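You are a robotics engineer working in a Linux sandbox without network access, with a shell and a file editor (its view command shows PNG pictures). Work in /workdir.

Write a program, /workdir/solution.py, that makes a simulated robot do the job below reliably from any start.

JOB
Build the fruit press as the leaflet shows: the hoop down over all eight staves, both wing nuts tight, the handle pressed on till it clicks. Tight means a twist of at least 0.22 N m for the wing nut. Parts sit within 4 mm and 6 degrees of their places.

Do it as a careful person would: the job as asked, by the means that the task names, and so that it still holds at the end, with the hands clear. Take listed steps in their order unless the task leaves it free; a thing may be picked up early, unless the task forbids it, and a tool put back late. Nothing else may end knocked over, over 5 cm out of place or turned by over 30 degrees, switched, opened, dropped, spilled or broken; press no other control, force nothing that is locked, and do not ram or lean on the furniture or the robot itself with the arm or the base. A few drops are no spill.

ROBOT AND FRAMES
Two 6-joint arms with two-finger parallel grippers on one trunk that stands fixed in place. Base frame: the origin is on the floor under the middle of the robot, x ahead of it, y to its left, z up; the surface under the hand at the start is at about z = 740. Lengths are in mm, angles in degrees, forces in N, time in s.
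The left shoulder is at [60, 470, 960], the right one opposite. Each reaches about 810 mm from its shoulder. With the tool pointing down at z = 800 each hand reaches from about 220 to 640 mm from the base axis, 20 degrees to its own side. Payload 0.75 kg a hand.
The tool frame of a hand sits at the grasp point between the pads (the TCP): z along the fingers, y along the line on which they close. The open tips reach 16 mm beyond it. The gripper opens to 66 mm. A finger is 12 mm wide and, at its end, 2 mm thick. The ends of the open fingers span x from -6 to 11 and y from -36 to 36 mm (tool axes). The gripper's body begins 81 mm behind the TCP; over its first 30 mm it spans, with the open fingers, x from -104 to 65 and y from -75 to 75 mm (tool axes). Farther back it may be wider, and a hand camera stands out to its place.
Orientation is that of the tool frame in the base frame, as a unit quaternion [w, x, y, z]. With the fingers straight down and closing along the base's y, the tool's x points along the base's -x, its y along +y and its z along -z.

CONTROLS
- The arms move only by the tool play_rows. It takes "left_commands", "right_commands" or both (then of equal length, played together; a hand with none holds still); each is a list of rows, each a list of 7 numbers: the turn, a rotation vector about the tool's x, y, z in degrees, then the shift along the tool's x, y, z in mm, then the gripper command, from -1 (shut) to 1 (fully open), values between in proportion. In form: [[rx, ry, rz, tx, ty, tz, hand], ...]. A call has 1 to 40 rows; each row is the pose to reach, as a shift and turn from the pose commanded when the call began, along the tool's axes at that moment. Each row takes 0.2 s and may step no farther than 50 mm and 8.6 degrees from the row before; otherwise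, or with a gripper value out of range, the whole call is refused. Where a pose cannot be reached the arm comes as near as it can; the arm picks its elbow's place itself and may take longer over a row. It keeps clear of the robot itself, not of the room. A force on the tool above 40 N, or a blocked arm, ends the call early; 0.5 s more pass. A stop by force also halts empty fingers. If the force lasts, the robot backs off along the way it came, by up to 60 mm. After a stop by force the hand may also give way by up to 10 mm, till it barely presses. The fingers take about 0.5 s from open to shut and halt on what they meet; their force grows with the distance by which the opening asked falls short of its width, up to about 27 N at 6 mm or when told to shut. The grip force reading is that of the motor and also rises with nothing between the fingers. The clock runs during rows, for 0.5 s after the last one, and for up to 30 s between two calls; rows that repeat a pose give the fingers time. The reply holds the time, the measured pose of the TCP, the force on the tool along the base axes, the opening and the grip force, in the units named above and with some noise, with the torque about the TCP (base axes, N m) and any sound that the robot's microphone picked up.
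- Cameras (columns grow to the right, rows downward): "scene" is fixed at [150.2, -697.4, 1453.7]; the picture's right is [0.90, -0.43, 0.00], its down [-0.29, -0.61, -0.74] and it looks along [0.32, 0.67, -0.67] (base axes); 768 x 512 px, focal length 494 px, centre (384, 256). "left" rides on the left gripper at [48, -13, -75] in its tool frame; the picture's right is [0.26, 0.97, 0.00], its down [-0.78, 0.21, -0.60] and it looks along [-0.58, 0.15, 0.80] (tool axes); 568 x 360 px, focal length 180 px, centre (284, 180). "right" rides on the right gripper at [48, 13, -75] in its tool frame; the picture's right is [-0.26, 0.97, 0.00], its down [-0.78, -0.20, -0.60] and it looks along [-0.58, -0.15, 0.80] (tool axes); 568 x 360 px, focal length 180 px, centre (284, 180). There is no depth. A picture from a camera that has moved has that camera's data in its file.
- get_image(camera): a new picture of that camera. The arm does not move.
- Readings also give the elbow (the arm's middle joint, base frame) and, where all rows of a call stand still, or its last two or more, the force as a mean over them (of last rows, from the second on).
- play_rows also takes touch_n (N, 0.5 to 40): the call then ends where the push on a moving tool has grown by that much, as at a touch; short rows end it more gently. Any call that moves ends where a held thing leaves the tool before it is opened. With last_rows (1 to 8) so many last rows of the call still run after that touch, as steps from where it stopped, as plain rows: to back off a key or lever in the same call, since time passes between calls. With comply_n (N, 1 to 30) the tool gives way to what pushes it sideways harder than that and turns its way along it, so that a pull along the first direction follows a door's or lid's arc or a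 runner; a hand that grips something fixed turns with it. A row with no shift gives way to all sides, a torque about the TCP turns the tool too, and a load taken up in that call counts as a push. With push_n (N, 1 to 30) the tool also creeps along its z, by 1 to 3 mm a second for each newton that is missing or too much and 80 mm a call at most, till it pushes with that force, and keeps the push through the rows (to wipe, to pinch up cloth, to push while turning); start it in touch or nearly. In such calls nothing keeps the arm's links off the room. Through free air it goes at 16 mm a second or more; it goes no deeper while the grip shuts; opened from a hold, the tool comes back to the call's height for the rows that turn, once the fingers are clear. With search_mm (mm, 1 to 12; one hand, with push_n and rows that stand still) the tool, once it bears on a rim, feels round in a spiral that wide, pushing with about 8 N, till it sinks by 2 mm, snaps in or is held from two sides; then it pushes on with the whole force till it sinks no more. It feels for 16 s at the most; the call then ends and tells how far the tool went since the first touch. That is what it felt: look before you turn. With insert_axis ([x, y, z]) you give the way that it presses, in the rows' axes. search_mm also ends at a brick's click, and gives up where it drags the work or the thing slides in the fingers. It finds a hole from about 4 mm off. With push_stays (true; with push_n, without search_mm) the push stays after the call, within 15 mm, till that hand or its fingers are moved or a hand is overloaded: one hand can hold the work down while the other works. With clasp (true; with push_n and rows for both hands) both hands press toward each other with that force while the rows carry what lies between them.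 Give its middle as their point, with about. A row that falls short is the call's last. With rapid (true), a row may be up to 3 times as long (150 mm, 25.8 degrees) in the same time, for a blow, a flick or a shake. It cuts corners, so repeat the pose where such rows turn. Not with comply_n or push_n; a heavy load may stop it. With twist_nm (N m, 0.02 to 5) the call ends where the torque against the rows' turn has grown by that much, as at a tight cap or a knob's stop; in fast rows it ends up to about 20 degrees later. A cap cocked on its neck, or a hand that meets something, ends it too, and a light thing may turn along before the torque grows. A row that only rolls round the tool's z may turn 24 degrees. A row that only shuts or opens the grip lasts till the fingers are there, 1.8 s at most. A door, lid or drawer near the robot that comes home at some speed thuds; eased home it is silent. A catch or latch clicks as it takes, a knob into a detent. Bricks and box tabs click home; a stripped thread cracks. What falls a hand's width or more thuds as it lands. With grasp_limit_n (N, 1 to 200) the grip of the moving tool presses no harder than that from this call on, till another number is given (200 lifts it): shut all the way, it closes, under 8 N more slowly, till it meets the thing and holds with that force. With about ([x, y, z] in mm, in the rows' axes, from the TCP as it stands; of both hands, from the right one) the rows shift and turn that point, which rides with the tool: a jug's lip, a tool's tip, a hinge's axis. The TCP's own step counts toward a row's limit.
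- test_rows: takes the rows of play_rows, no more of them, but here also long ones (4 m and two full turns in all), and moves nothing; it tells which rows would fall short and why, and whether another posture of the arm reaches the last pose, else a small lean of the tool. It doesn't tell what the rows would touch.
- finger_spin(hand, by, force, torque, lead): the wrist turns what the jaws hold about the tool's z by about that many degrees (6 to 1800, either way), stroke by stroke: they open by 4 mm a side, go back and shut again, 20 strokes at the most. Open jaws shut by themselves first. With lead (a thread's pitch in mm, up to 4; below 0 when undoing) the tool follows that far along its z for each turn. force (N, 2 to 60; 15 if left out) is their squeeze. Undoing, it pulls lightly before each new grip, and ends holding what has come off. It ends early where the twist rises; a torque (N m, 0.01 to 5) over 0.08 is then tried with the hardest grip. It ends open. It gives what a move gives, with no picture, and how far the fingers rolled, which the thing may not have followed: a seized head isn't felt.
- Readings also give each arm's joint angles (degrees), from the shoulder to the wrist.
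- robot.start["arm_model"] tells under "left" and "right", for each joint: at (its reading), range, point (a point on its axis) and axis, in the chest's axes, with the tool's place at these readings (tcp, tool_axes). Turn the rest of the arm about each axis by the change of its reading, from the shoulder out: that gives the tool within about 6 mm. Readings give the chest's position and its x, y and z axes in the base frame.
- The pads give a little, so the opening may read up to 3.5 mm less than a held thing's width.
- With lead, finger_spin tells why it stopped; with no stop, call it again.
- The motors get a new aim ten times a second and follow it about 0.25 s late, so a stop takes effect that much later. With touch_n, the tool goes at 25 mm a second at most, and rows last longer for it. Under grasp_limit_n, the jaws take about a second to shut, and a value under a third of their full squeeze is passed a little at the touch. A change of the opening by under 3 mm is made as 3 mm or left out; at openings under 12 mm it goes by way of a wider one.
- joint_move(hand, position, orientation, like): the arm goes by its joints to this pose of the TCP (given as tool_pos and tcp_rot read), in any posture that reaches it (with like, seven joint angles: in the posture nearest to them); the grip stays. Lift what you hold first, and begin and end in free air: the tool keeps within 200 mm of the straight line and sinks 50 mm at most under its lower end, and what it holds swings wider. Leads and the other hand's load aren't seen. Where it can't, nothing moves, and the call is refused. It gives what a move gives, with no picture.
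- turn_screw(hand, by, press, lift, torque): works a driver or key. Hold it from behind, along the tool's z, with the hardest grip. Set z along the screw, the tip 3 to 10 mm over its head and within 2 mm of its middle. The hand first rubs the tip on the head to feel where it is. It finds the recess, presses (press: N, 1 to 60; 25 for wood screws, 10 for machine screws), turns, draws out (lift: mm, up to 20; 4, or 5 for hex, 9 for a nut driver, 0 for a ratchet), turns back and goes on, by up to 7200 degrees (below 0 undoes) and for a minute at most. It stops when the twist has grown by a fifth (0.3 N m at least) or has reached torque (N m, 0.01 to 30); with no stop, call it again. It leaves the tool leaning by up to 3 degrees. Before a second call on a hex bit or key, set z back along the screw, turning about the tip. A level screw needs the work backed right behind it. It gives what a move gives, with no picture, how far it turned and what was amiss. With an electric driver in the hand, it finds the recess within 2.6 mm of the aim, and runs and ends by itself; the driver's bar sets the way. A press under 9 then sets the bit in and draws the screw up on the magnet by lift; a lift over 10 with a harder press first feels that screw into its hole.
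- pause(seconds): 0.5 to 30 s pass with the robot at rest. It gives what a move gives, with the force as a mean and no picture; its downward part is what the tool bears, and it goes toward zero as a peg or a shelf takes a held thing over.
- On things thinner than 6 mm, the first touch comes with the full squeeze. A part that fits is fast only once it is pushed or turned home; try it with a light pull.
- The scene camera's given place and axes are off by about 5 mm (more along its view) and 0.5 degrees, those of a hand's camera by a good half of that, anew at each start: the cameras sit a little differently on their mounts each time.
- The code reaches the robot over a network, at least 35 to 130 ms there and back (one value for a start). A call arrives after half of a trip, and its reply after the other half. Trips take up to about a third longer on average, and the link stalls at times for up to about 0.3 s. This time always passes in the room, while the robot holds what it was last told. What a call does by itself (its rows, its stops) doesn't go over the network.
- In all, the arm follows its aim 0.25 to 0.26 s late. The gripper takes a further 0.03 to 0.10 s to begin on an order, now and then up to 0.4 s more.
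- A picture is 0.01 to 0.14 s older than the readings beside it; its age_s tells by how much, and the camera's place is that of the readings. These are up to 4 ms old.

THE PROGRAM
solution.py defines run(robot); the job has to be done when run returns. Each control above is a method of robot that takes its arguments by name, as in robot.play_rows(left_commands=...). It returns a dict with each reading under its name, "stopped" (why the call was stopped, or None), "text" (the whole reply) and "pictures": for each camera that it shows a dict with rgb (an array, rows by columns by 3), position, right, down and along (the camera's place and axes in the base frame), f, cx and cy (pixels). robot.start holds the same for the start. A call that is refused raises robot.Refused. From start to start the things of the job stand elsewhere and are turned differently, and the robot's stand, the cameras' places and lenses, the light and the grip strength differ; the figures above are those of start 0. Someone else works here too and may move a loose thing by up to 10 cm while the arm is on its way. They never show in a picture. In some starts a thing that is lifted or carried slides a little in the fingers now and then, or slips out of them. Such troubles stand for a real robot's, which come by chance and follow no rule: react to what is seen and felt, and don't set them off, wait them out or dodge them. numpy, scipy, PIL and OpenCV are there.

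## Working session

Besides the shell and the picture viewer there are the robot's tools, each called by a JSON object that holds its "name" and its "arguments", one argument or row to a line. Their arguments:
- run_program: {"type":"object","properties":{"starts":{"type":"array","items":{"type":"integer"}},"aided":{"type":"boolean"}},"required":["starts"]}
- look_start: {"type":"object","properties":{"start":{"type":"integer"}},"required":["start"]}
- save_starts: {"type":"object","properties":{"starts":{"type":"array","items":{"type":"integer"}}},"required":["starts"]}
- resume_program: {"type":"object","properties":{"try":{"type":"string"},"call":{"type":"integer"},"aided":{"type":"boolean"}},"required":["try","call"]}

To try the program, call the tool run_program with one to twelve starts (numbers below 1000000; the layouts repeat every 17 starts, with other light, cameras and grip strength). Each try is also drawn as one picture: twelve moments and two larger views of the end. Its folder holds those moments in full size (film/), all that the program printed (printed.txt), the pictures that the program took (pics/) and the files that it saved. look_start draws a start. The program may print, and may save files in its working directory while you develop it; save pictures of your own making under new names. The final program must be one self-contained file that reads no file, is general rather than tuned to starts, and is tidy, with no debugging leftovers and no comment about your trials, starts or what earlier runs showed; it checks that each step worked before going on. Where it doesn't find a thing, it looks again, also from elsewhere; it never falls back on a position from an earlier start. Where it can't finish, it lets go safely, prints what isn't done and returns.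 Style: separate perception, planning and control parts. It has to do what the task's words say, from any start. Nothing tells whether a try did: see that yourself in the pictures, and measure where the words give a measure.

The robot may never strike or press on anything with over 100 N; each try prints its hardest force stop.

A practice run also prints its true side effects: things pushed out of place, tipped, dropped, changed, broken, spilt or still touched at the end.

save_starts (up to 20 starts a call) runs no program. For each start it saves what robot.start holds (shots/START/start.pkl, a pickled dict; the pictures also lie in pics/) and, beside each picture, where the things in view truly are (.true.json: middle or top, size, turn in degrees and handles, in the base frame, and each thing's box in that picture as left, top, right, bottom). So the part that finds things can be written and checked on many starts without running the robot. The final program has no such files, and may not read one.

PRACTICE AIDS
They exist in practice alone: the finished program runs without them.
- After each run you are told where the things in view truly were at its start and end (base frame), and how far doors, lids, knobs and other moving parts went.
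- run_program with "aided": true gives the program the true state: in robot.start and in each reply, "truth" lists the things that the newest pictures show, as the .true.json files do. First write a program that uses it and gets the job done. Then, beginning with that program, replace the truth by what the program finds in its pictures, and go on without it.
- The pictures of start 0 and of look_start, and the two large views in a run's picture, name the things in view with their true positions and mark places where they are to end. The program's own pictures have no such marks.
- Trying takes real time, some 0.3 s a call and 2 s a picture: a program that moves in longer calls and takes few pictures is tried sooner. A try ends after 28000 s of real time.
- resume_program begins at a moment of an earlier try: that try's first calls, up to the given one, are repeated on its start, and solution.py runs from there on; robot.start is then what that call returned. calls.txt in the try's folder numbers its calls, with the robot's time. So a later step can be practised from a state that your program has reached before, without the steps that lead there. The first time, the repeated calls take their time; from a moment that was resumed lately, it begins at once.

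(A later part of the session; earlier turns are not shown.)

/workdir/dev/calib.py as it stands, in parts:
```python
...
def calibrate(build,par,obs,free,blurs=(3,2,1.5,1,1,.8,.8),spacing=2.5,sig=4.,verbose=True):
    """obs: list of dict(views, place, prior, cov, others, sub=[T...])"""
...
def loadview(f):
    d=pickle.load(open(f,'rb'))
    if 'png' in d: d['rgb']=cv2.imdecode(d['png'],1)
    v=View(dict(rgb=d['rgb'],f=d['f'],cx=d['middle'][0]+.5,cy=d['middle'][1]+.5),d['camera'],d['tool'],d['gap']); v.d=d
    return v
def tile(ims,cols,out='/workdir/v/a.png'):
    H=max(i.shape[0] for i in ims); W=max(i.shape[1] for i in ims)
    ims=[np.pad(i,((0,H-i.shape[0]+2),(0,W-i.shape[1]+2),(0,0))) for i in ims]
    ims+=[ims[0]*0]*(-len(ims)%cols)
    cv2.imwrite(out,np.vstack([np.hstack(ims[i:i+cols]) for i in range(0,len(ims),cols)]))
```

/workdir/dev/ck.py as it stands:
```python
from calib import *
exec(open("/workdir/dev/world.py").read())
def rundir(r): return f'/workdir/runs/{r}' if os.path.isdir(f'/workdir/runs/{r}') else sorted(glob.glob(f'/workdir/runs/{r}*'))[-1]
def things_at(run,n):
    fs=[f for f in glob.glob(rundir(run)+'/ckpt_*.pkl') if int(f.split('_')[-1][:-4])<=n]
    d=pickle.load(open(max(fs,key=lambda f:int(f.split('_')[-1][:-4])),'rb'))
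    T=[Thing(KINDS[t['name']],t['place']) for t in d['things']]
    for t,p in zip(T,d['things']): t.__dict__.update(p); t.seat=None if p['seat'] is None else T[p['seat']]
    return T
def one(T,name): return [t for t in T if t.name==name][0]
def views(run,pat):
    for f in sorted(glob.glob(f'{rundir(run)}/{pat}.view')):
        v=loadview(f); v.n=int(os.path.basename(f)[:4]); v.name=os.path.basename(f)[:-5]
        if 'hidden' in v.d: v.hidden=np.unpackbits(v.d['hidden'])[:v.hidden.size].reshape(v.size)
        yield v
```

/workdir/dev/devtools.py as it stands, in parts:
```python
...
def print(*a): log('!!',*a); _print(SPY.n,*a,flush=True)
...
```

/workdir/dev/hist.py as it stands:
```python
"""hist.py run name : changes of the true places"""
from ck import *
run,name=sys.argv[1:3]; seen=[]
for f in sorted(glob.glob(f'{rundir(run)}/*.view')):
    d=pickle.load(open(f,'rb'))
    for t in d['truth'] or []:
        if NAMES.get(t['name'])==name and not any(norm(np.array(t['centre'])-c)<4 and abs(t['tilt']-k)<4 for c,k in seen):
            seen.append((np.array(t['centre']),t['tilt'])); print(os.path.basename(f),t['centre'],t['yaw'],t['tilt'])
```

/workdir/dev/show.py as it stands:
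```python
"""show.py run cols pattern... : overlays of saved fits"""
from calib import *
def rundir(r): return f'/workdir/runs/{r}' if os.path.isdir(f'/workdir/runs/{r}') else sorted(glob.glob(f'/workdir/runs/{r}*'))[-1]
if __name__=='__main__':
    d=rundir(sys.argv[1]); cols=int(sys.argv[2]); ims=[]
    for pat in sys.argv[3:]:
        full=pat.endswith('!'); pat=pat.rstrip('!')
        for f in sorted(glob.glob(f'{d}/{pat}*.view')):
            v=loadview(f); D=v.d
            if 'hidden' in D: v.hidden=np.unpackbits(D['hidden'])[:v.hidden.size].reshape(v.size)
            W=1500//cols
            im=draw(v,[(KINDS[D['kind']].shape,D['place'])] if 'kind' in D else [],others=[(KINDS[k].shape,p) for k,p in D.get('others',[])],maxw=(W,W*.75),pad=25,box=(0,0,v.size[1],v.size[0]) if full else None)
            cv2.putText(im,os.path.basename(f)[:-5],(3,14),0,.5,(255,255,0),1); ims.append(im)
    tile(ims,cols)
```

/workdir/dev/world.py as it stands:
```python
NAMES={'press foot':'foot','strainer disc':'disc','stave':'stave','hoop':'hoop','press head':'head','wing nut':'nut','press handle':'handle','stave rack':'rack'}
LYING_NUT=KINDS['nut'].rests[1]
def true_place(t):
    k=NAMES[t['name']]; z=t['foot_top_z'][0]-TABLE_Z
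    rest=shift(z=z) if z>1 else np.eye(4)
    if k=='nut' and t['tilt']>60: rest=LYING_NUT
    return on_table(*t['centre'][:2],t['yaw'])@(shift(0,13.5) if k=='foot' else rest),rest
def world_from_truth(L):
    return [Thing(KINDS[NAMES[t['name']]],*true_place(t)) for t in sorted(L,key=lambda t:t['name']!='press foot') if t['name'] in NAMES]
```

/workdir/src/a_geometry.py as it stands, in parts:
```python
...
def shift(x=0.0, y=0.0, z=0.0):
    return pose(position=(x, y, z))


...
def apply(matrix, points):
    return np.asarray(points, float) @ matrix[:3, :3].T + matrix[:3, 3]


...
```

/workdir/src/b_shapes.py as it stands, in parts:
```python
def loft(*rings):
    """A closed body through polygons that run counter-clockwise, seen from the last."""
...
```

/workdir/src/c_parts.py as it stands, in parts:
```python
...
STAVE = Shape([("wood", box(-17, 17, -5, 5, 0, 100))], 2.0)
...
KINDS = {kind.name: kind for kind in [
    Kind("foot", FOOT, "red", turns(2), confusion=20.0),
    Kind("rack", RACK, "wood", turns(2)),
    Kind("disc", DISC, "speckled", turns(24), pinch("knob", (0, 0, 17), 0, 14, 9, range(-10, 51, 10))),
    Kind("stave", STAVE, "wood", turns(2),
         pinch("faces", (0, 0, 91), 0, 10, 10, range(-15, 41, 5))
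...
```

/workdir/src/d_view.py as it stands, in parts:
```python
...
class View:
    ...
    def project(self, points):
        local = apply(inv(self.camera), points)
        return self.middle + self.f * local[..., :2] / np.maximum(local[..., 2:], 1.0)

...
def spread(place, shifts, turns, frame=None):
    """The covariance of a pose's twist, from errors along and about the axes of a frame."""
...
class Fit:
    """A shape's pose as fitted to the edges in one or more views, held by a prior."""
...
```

View /workdir/start0/pics/000_scene.png

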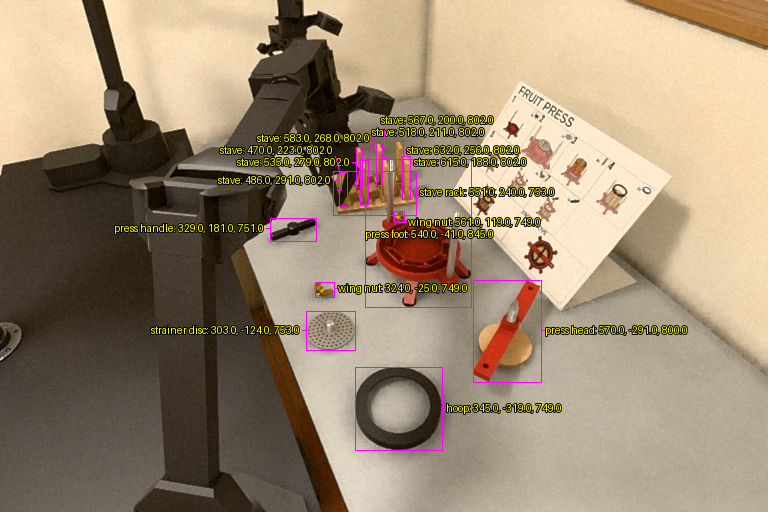

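```bash
cd /workdir/dev && python3 t_held2.py 036_start0 036_start1 036_start2 036_start3 036_start10 036_start13; grep -n "==\|!!" ../runs/036_start10/log.txt | cut -c1-170 | head -80
```

```text
start0 241 edges 25 ok ( -1.5,-2.7) ( -0.6,-0.2) ( -0.5,-0.4) ( -0.5,-0.3) ( -0.8, 0.6)
start0 281 edges 20 ok ( -0.9,-1.5) ( -0.6, 0.7) ( -0.6, 0.3) ( -0.6, 0.3) ( -0.6, 1.1)
start0 312 edges 10 ok ( -0.4, 1.3) ( -0.9,-1.8) ( -0.6, 0.3) ( -0.6, 0.3) ( -0.6, 0.0)
start0 346 edges 5 ok ( -0.8, 0.3) ( -0.1,-1.7) ( -0.5, 1.3) ( -0.6, 1.2) ( -0.4, 0.4)
start0 376 faces 40 ok ( -4.4,-2.0) (  0.9,-1.7) ( -5.5,-0.9) (  0.7,-0.9) ( -1.7,-0.8)
start0 411 faces 15 ok (  3.4,-2.3) ( -0.4,-0.8) ( -0.2,-0.7) ( -0.2,-0.7) ( -0.7, 0.0)
start0 445 faces 5 ok (  4.1, 2.7) (  0.9,-0.0) (  2.2, 0.6) (  1.0, 0.5) ( -0.0,-0.2)
start0 480 faces 5 ok ( -2.7, 0.9) (  0.9, 0.6) ( -2.0,-0.3) ( -1.7, 0.5) (  1.4, 0.6)
start1 305 edges 20 ok ( -0.1,-0.3) (  0.2,-1.1) (  0.1, 0.1) (  0.0, 0.0) (  0.0, 0.2)
start1 340 faces 10 ok ( -4.4,-0.2) (  0.1, 1.0) ( -0.4, 0.7) ( -0.2, 0.6) (  0.2, 0.4)
start1 375 faces 5 ok ( -1.4, 1.0) ( -0.9,-0.2) ( -0.7, 0.0) ( -0.6, 0.0) ( -1.0,-0.0)
start1 407 edges -10 ok ( -0.1, 1.4) (  0.3, 0.3) (  0.3, 0.4) (  0.0, 0.5) (  0.2, 0.2)
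start1 439 faces 25 ok ( -2.8,-0.1) (  0.7, 0.2) (  0.7, 0.5) ( -0.9,-0.5) ( -2.8,-2.2)
start1 473 faces 15 ok (  1.6, 0.0) (  0.4, 0.4) (  0.3, 1.0) (  0.3, 0.9) (  0.3, 0.9)
start1 505 faces 5 ok (  0.9,-0.6) (  0.7, 0.2) ( -0.5,-0.1) ( -0.1,-0.0) ( -0.3, 0.3)
start1 535 faces 5 ok (  0.7,-0.2) (  0.9, 0.4) ( -0.2, 0.1) ( -0.7, 0.2) ( -4.3, 0.6)
start2 211 edges 30 ok (  0.4, 1.2) (  0.1,-1.2) ( -0.3, 1.8) ( -0.3, 1.6) ( -0.8, 1.4)
start2 246 faces 20 ok ( -2.2,-0.1) (  1.0, 0.6) (  0.7, 0.5) (  0.7, 0.5) (  1.2, 0.5)
start2 280 faces 10 ok (  0.3, 0.5) ( -1.1,-0.3) ( -1.0,-0.1) ( -1.1,-0.0) ( -1.2,-0.1)
start2 313 edges 0 ok ( -0.7, 1.1) ( -1.4,-0.8) ( -0.9, 0.2) ( -0.8, 1.1) ( -0.9, 1.4)
start2 347 faces 0 ok (  1.8,-0.0) (  0.7, 0.2) (  0.5, 0.2) ( -1.1,-0.2) ( -0.3, 0.0)
start2 380 faces 5 ok ( -1.7,-1.5) ( -1.4,-0.7) ( -1.0,-0.7) (  0.6,-0.7) (  0.6,-0.8)
start2 417 faces 20 ok (  1.1, 0.6) ( -1.2,-0.2) ( -0.9,-0.2) ( -1.0,-0.1) ( -1.2,-0.1)
start2 451 faces 10 ok (  0.4, 0.9) (  1.7, 0.1) (  0.1,-0.1) ( -0.8,-0.0) ( -3.9,-0.0)
start2 485 faces 0 ok (  1.8, 0.8) (  0.6, 0.4) (  0.1, 0.2) ( -0.4, 0.2) ( -0.2, 0.2)
start3 235 edges 25 ok (  0.6,-0.8) (  1.1,-0.1) (  1.1, 1.0) (  1.0, 1.0) (  0.6, 1.4)
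start3 270 faces 20 ok ( -2.2, 0.7) ( -4.3,-1.1) (  0.5,-0.2) (  0.4,-0.2) (  1.0,-0.2)
start3 301 faces 10 ok (  0.7, 1.4) ( -0.8, 0.4) ( -0.5, 0.7) ( -0.5, 0.6) ( -0.9, 0.5)
start3 332 edges 0 ok (  0.8, 0.1) ( -1.0, 0.8) ( -0.5, 0.6) ( -0.5, 0.6) ( -0.6, 1.1)
start3 364 faces 0 ok (  2.1, 1.0) (  1.5, 0.6) (  1.1, 0.4) (  0.1, 0.1) (  0.6, 0.1)
start3 400 faces 5 ok ( -0.8,-0.3) ( -1.0,-0.5) ( -1.1,-0.3) ( -0.5,-0.5) ( -1.0,-0.2)
start3 432 faces 20 ok (  0.7, 2.1) (  0.4, 0.9) (  0.9, 1.4) (  0.7, 1.3) (  1.2, 1.3)
start3 468 faces 10 ok (  0.7,-0.2) (  0.1,-0.0) ( -0.5,-0.2) ( -1.6,-0.3) ( -5.9,-0.4)
start3 501 faces 0 ok (  1.8, 0.8) (  0.8, 0.4) (  0.4, 0.3) ( -0.1, 0.3) (  0.2, 0.4)
start10 254 edges 25 ok ( -1.4,-1.6) ( -0.4,-2.0) ( -0.7,-0.1) ( -0.7,-0.0) ( -0.7,-0.1)
start10 287 faces 25 ok ( -6.0,-0.7) ( -0.0,-0.5) ( -0.3,-0.5) ( -0.2,-0.5) ( -0.8,-0.5)
start10 321 faces 10 ok (  3.4,-0.2) (  0.2,-0.5) (  0.4,-0.3) (  0.1,-0.2) (  1.2, 0.1)
start10 353 edges 5 ok (  0.8,-0.3) (  0.4,-0.2) (  0.2, 0.1) (  0.3, 0.1) (  0.2,-0.4)
start10 389 faces 40 BAD ( -6.1,-0.7) ( -4.1,-0.1) ( -2.4, 1.0) ( -2.1, 0.8)
start13 327 edges 25 ok (  0.5,-0.9) (  0.5, 0.1) (  0.5,-0.1) (  0.5,-0.1) (  0.6, 0.3)
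start13 365 faces 20 ok ( -0.5, 1.3) (  1.1, 0.6) (  0.6, 0.4) (  0.7, 0.4) ( -0.6,-0.0)
start13 398 edges 15 ok (  0.4,-1.1) (  0.1, 4.9) (  0.6,-0.3) (  0.4,-0.0) (  0.4,-0.4)
start13 436 edges 0 ok (  1.2,-0.5) ( -0.2, 0.1) (  0.0, 0.1) (  0.1, 0.1) ( -0.0, 0.4)
start13 467 faces 5 ok (  1.7,-0.3) (  0.8, 0.6) ( -0.2, 0.5) ( -0.0, 0.6) ( -0.2, 0.4)
start13 500 faces 10 ok ( -0.9, 0.0) ( -1.0, 0.2) ( -0.6, 0.4) ( -0.2, 0.4) ( -0.5, 0.9)
start13 534 faces 15 ok (  1.7, 2.0) (  0.0, 0.3) (  0.3, 0.3) (  0.3, 0.3) (  1.2, 0.3)
start13 565 faces 10 ok (  2.2,-0.6) (  2.2,-0.7) (  1.4,-1.0) ( -0.5,-1.2) ( -6.0,-1.5)
start13 598 faces 5 BAD (  6.7, 0.9) ( -0.5,-1.9) (  3.5,-0.7) ( -1.6,-1.3) ( -3.2,-0.1)
1:0 ===== STEP find_parts
13:27 ===== STEP lay_out_nuts
16:27 == GRASP nut left tips -40 0.0 cost 2.17 open 65 [410.9 371.1 749.1]
38:45 == LEAVE None cost 0.46 open 65 [410. 375. 740.]
50:58 == LEFT nut [410.8 374.4 751. ] -105 [([405.0, 377.0, 751.0], -104.0, 0)] foot [([486.0, -39.0, 845.0], -87.0, 0)]
52:58 == GRASP nut right tips -65 0.0 cost 0.94 open 65 [276.8 -34.6 749.1]
72:74 == LEAVE None cost 5.43 open 65 [ 395. -525.  740.]
86:89 == LEFT nut [ 394.7 -524.4  751. ] -99 [([399.0, -521.0, 751.0], -98.0, 0)] foot [([486.0, -39.0, 845.0], -87.0, 0)]
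87:89 ===== STEP draw_foot
90:89 == GRASP disc right knob 0 0.0 cost 0.64 open 38 [ 295.  -166.8  753. ]
104:104 == LEAVE None cost 3.17 open 38 [ 485. -270.  740.]
118:119 == LEFT disc [ 487.5 -268.4  753. ] -65 [([488.0, -263.0, 753.0], -100.0, 0)] foot [([486.0, -39.0, 845.0], -87.0, 0)]
120:119 == GRASP foot right rim 20 0.0 cost 7.3 open 13 [502.8 -44.2 845.5]
176:172 == LEFT foot [378.1 -96.6 845.5] 106 [([363.0, -93.0, 845.0], -73.0, 0)] foot [([363.0, -93.0, 845.0], -73.0, 0)]
178:172 == GRASP foot left rim 0 0.0 cost 5.41 open 13 [378.1 -96.6 845.5]
256:221 == LEFT foot [352.9 -11.2 845.5] 98 [([337.0, -9.0, 845.0], -81.0, 0)] foot [([337.0, -9.0, 845.0], -81.0, 0)]
257:221 ===== STEP fit_disc
260:221 == GRASP disc right knob 0 0.0 cost 0.64 open 38 [ 487.5 -268.4  753. ]
289:238 == LEAVE foot cost 0.68 open 38 [352.9 -11.2 789.8]
320:254 == LEFT disc [354.3 -12.9 803.4] 158 [([351.0, -6.0, 803.0], 33.0, 0)] foot [([337.0, -9.0, 845.0], -81.0, 0)]
321:254 ===== STEP fit_staves
324:254 == GRASP stave left edges 25 0.0 cost 0.3 open 58 [573.7 178.3 801.5]
353:270 == LEAVE foot cost 0.85 open 58 [362.4 -67.6 790.6]
386:287 == LEFT stave [362.5 -64.1 840.7] -172 [([360.0, -60.0, 840.0], -171.0, 0)] foot [([337.0, -9.0, 845.0], -81.0, 0)]
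388:287 == GRASP stave left faces 25 0.0 cost 0.5 open 34 [615.  201.3 801.1]
418:303 == LEAVE foot cost 0.88 open 34 [408.9  -1.6 790.4]
453:321 == LEFT stave [408.6  -0.9 840.8] -82 [([405.0, 3.0, 840.0], -81.0, 0)] foot [([337.0, -9.0, 845.0], -81.0, 0)]
455:321 == GRASP stave left faces 10 0.0 cost 0.05 open 34 [589.  266.1 800.8]
487:338 == LEAVE foot cost 0.07 open 34 [299.4 -17.4 790.9]
516:353 == LEFT stave [299.9 -18.5 841.4] -82 [([296.0, -15.0, 840.0], -81.0, 0)] foot [([337.0, -9.0, 845.0], -81.0, 0)]
518:353 == GRASP stave left edges 5 0.0 cost 0.08 open 58 [521.9 163.3 800.9]
546:368 == LEAVE foot cost 0.75 open 58 [346.2  43.6 790.6]
587:389 == LEFT stave [343.4  44.2 840.6] 8 [([342.0, 48.0, 840.0], 9.0, 0)] foot [([337.0, -9.0, 845.0], -81.0, 0)]
589:389 == GRASP stave left faces 40 0.0 cost 1.05 open 34 [539.8 246.2 801.2]
619:405 == LEAVE foot cost 5.53 open 34 [395.3 -43.4 790.2]
641:415 !! Trying again: the hand does not get to its place.
644:417 == LEAVE rack cost 2.79 open 34 [586.7 265.6 750.4]
698:446 !! Trying again: the stave does not sit as it should.
703:448 == GRASP stave left faces 15 0.0 cost 0.06 open 34 [587.3 270.8 795.1]
706:450 !! Trying again: the stave is not where it was.
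744:493 == GRASP stave left faces 5 0.0 cost 0.01 open 34 [222.7 561.2 790. ]
748:496 !! Trying again: the stave is not where it was.
767:523 == GRASP stave left faces 5 0.0 cost 0.01 open 34 [222.1 560.8 790. ]
771:526 !! Trying again: the stave is not where it was.
790:553 == GRASP stave left faces 5 0.0 cost 0.01 open 34 [222.  562.2 790. ]
794:556 !! Trying again: the stave is not where it was.
813:583 == GRASP stave left faces 5 0.0 cost 0.01 open 34 [221.9 561.2 790. ]
817:586 !! Trying again: the stave is not where it was.
836:613 == GRASP stave left faces 5 0.0 cost 0.01 open 34 [222.1 563.1 790. ]
840:616 !! Trying again: the stave is not where it was.
859:643 == GRASP stave left faces 5 0.0 cost 0.02 open 34 [221.7 546.7 790. ]
863:646 !! Trying again: the stave is not where it was.
882:673 == GRASP stave left faces 5 0.0 cost 0.01 open 34 [221.8 561.2 790. ]
886:676 !! Trying again: the stave is not where it was.
904:703 !! Stopped, because the stave is nowhere to be seen. Not done: the staves, the hoop, the head, the wing nuts, the handle.
```

```bash
cd /workdir/dev && ls ../runs/036_start13/ | grep -E "^0(59|60|61|62|63)" | head -40; python3 show.py 036_start13 3 '061*held1*!' '062*held1*!' '063*held1*!' '053*held1*!' '054*held1*!' '055*held1*!'
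```

```text
0592_foot.view
0592_held1_stave.view
0592_held3_stave.view
0598_foot.view
0598_stave.view
0600_rack.view
0600_stave.view
0603_rack.view
0603_stave.view
0614_held1_stave.view
0616_foot.view
0616_held1_stave.view
0620_foot.view
0620_held1_stave.view
0620_held3_stave.view
0629_foot.view
0629_held1_stave.view
0629_held3_stave.view
0635_foot.view
0635_stave.view
0637_foot.view
0637_stave.view
0639_foot.view
0639_stave.view
```

View /workdir/v/a.png

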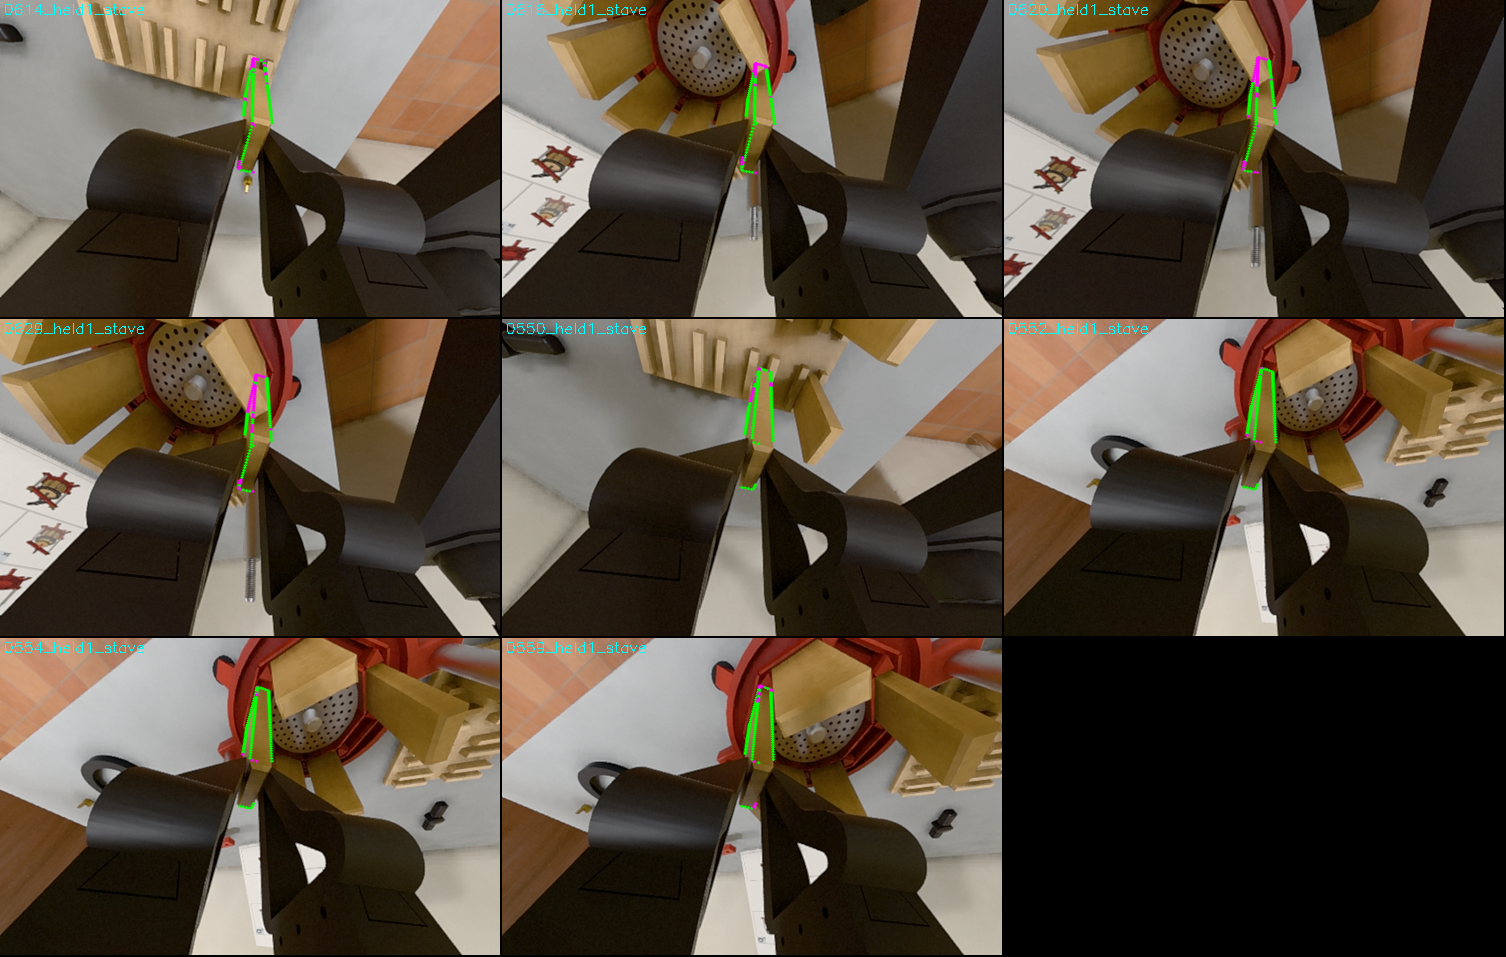

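```bash
cd /workdir/dev && cat > t_a.py <<'EOF'
from ck import *
ims=[]
for run,pat in (('036_start13','0343_held1*'),('036_start13','0345_held1*'),('036_start13','0552_held1*'),('036_start13','0598_stave'),('036_start13','0363_stave'),('036_start13','0365_stave'),('036_start3','025*_held1*')):
    for v in views(run,pat):
        P=v.project(apply(v.d['place'],STAVE.vertices)); x0,y0=np.maximum(P.min(0)-12,0).astype(int); x1,y1=(P.max(0)+12).astype(int)
        im=(255*(v.rgb[y0:y1,x0:x1,::-1]/255.)**.8).astype(np.uint8); sc=min(370/im.shape[1],600/im.shape[0])
        ims.append(cv2.resize(im,None,fx=sc,fy=sc,interpolation=cv2.INTER_CUBIC)); print(v.name)
tile(ims[:8],4)
EOF
python3 t_a.py
```

```text
0345_held1_stave
0552_held1_stave
0598_stave
0365_stave
0253_held1_stave
0255_held1_stave
0259_held1_stave
```

View /workdir/v/a.png

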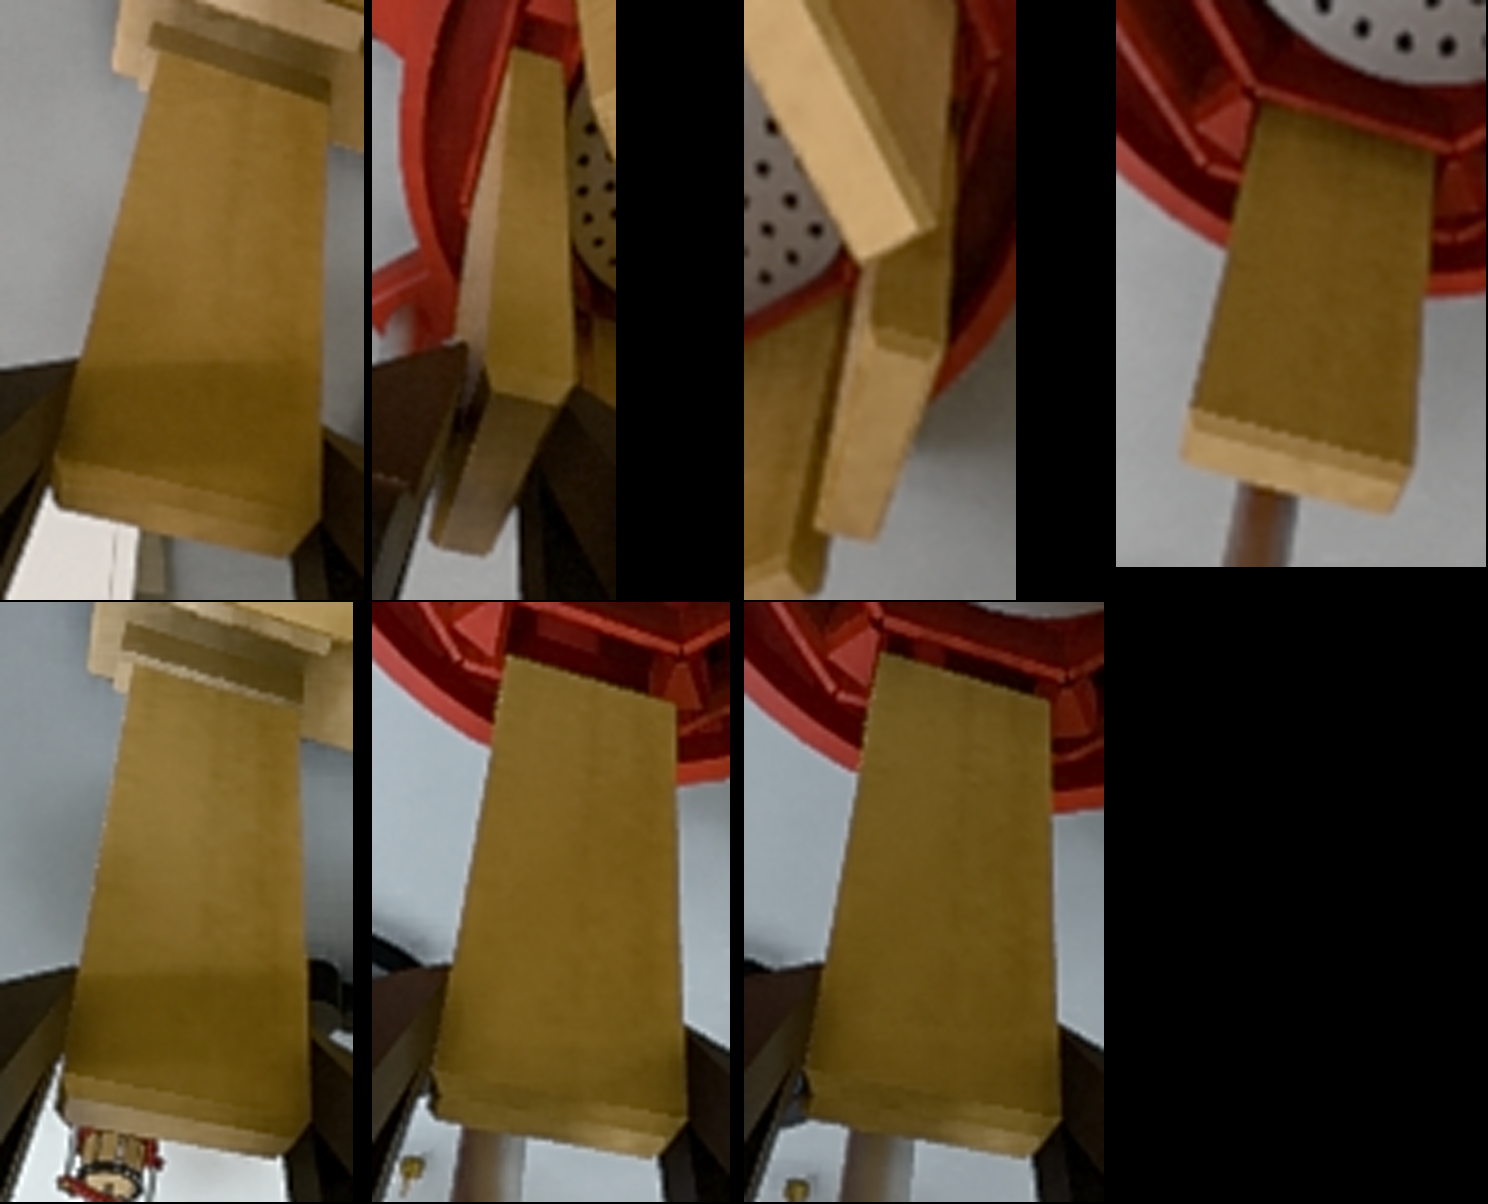

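```bash
cd /workdir/dev && cat > c_stave.py <<'EOF'
from ck import *
import random
def build(p):
    def rect(x,y,z): return [(-x,-y,z),(x,-y,z),(x,y,z),(-x,y,z)]
    w,t=p['w'],p['t']
    return [('wood',loft(rect(w-p['bx'],t-p['by'],0),rect(w,t,p['bh']),rect(w,t,p['L']-p['th']),rect(w-p['tx'],t-p['ty'],p['L'])))]
obs=[]
for run in ('036_start1','036_start2','036_start3','036_start13'):
    fs=sorted(glob.glob(rundir(run)+'/*_stave.view'))
    for f in fs:
        if 'held3' in f: continue
        v=loadview(f); D=v.d
        if 'hidden' in D: v.hidden=np.unpackbits(D['hidden'])[:v.hidden.size].reshape(v.size)
        others=[(KINDS[k].shape,p) for k,p in D['others']]
        cov=spread(D['place'],1.5,1.5 if 'held' in f else .7,shift(*apply(D['place'],STAVE.centre)))
        F=Fit([v],STAVE,D['place'],cov,others,blurs=(1.6,.9))
        if F.support>.62 and F.seen>70: obs.append(dict(views=[v],place=F.place,prior=F.place,cov=cov,others=others))
random.seed(0); random.shuffle(obs); obs=obs[:70]; print(len(obs))
par=calibrate(build,dict(w=17,t=5,L=100,bx=1,by=1,bh=3,tx=1,ty=1,th=3),obs,['w','t','bx','by','bh','tx','ty','th'],blurs=(1.5,1,1,.8,.8,.8,.8),spacing=2.,sig=1.5)
EOF
time python3 c_stave.py
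```

```text
70
blur 1.5 support 0.727 step 0.81
blur 1 support 0.738 step 0.52
blur 1 support 0.74 step 0.11
blur 0.8 support 0.739 step 0.63
blur 0.8 support 0.738 step 0.36
blur 0.8 support 0.74 step 0.21
blur 0.8 support 0.74 step 0.19
w=17.1, t=5.1, L=100.0, bx=0.7, by=1.7, bh=2.8, tx=1.2, ty=1.3, th=4.2
weak: {'bh': np.float64(0.5)}
real	0m12.263s
user	0m9.722s
sys	0m2.366s
```

```bash
cd /workdir/dev && grep -n "==\|!!" ../runs/036_start0/log.txt | cut -c1-190 | sed -n 14,70p; python3 hist.py 036_start0 stave | tail -14
```

```text
223:202 ===== STEP fit_disc
226:202 == GRASP disc right knob 0 0.0 cost 0.64 open 38 [ 547.9 -465.4  753. ]
256:219 == LEAVE foot cost 0.77 open 38 [359.4  -3.9 789.8]
297:241 == LEFT disc [359.9  -1.6 805.1] -172 [([360.0, -4.0, 803.0], 42.0, 0)] foot [([374.0, 0.0, 845.0], 97.0, 0)]
298:241 ===== STEP fit_staves
301:241 == GRASP stave left edges 25 0.0 cost 0.19 open 58 [615.8 188.3 801.5]
338:261 == LEAVE foot cost 0.85 open 58 [367.1 -56.3 792. ]
377:281 == LEFT stave [368.2 -56.3 840. ] -173 [([368.0, -56.0, 840.0], -173.0, 0)] foot [([374.0, 0.0, 845.0], 97.0, 0)]
379:281 == GRASP stave left edges 20 0.0 cost 0.11 open 58 [629.4 259.8 801.6]
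407:296 == LEAVE foot cost 1.22 open 58 [415.5   5.7 789.9]
438:312 == LEFT stave [414.    7.  839.8] -82 [([415.0, 6.0, 840.0], -83.0, 0)] foot [([374.0, 0.0, 845.0], 97.0, 0)]
440:312 == GRASP stave left edges 10 0.0 cost 0.03 open 58 [564.  203.5 801.7]
468:327 == LEAVE foot cost 0.09 open 58 [304.6  -7.3 789.7]
505:346 == LEFT stave [305.3  -8.1 839.6] -82 [([306.0, -9.0, 840.0], -83.0, 0)] foot [([374.0, 0.0, 845.0], 97.0, 0)]
507:346 == GRASP stave left edges 5 0.0 cost 0.01 open 58 [578.9 271.2 801.5]
535:361 == LEAVE foot cost 0.63 open 58 [352.8  53.8 789.5]
564:376 == LEFT stave [350.8  53.2 840.1] 8 [([354.0, 53.0, 840.0], 7.0, 0)] foot [([374.0, 0.0, 845.0], 97.0, 0)]
566:376 == GRASP stave left faces 40 0.0 cost 0.8 open 34 [528.8 283.5 801.6]
595:392 == LEAVE foot cost 5.52 open 34 [401.8 -34.9 789.8]
635:411 == LEFT stave [407.  -39.5 841.4] -127 [([368.0, -56.0, 840.0], -173.0, 0)] foot [([374.0, 0.0, 845.0], 97.0, 0)]
637:411 == GRASP stave left faces 15 0.0 cost 0.12 open 34 [512.4 214.2 801. ]
669:428 == LEAVE foot cost 0.31 open 34 [329.3 -51.3 792.3]
702:445 == LEFT stave [327.1 -44.7 839.9] -38 [([327.0, -45.0, 840.0], 143.0, 0)] foot [([374.0, 0.0, 845.0], 97.0, 0)]
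704:445 == GRASP stave left faces 5 0.0 cost 0.01 open 34 [463.4 226.2 801. ]
732:460 == LEAVE foot cost 0.05 open 34 [394.3  42.8 789.6]
771:480 == LEFT stave [394.5  42.2 840.7] -37 [([378.0, 59.0, 841.0], -36.0, 36)] foot [([374.0, 0.0, 845.0], 97.0, 0)]
773:480 == GRASP stave left faces 5 0.0 cost 0.01 open 34 [482.2 293.  802.1]
803:496 == LEAVE foot cost 0.01 open 34 [317.2  31.9 790.5]
835:512 == LEFT stave [315.   32.6 840.4] 52 [([317.0, 32.0, 840.0], -127.0, 0)] foot [([374.0, 0.0, 845.0], 97.0, 0)]
836:512 ===== STEP fit_hoop
839:512 == GRASP hoop right wall 0 0.0 cost 0.01 open 42 [ 348.7 -326.   749. ]
866:528 == LEAVE foot cost 0.04 open 42 [358.9  -1.1 875.2]
965:581 == LEFT hoop [361.8  -3.1 885. ] -105 [([359.0, 1.0, 891.0], 45.0, 6)] foot [([374.0, 0.0, 845.0], 97.0, 0)]
966:581 ===== STEP fit_head
969:581 == GRASP head right along 20 0.0 cost 1.18 open 39 [ 572.  -293.3  800.5]
1001:599 == LEAVE foot cost 1.2 open 39 [361.8  -3.1 877.5]
1036:617 == LEFT head [361.2  -3.4 938.9] -82 [([360.0, -1.0, 935.0], 97.0, 0)] foot [([374.0, 0.0, 845.0], 97.0, 0)]
1037:617 ===== STEP fit_nuts
1040:617 == GRASP nut left tips -65 0.0 cost 0.82 open 65 [561.2 121.1 749.1]
1075:634 == LEAVE None cost 8.94 open 65 [410. 465. 740.]
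1103:650 == LEFT nut [412.5 465.7 751. ] -91 [([418.0, 463.0, 751.0], -92.0, 0)] foot [([374.0, 0.0, 845.0], 97.0, 0)]
1105:650 == GRASP nut left tips 0 0.0 cost 0.11 open 65 [412.5 465.7 751. ]
1131:665 == LEAVE foot cost 0.0 open 65 [348.   96.6 948.2]
1163:681 == LEFT nut [346.1  98.8 956.7] -62 [([348.0, 98.0, 957.0], -63.0, 0)] foot [([374.0, 0.0, 845.0], 97.0, 0)]
1354:795 !! Trying again: stopped in row 4 (left hand): the held thing left the tool; the commanded pose is now the measured one.
1382:811 !! Trying again: stopped in row 4 (left hand): the held thing left the tool; the commanded pose is now the measured one.
1417:831 == GRASP nut right tips 0 0.0 cost 0.17 open 65 [ 404.1 -497.8  751. ]
1448:849 == LEAVE foot cost 0.0 open 65 [ 372.6 -101.   945.5]
1485:868 == LEFT nut [ 374.4 -103.8  958.2] -122 [([373.0, -101.0, 957.0], -122.0, 0)] foot [([374.0, 0.0, 845.0], 97.0, 0)]
1674:981 !! Trying again: stopped in row 4 (right hand): the held thing left the tool; the commanded pose is now the measured one.
1700:996 !! Trying again: stopped in row 4 (right hand): the held thing left the tool; the commanded pose is now the measured one.
1705:999 !! Stopped, because a step failed four times. Not done: the wing nuts, the handle.
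0445_foot.view [327.0, -45.0, 840.0] 143.0 0
0460_held1_stave.view [467.0, 226.0, 835.0] -104.0 0
0462_foot.view [392.0, 43.0, 877.0] -40.0 4
0464_foot.view [394.0, 42.0, 868.0] -39.0 3
0472_foot.view [396.0, 41.0, 855.0] -40.0 4
0478_foot.view [352.0, 49.0, 841.0] 7.0 6
0478_foot.view [378.0, 59.0, 841.0] -36.0 36
0496_held1_stave.view [485.0, 293.0, 836.0] -104.0 1
0498_foot.view [320.0, 31.0, 881.0] -128.0 1
0501_foot.view [318.0, 32.0, 865.0] -128.0 1
0506_foot.view [317.0, 33.0, 850.0] -128.0 1
0512_foot.view [317.0, 32.0, 840.0] -127.0 0
0575_foot.view [368.0, -53.0, 840.0] -173.0 4
0946_spun.view [381.0, 58.0, 841.0] -33.0 40
```

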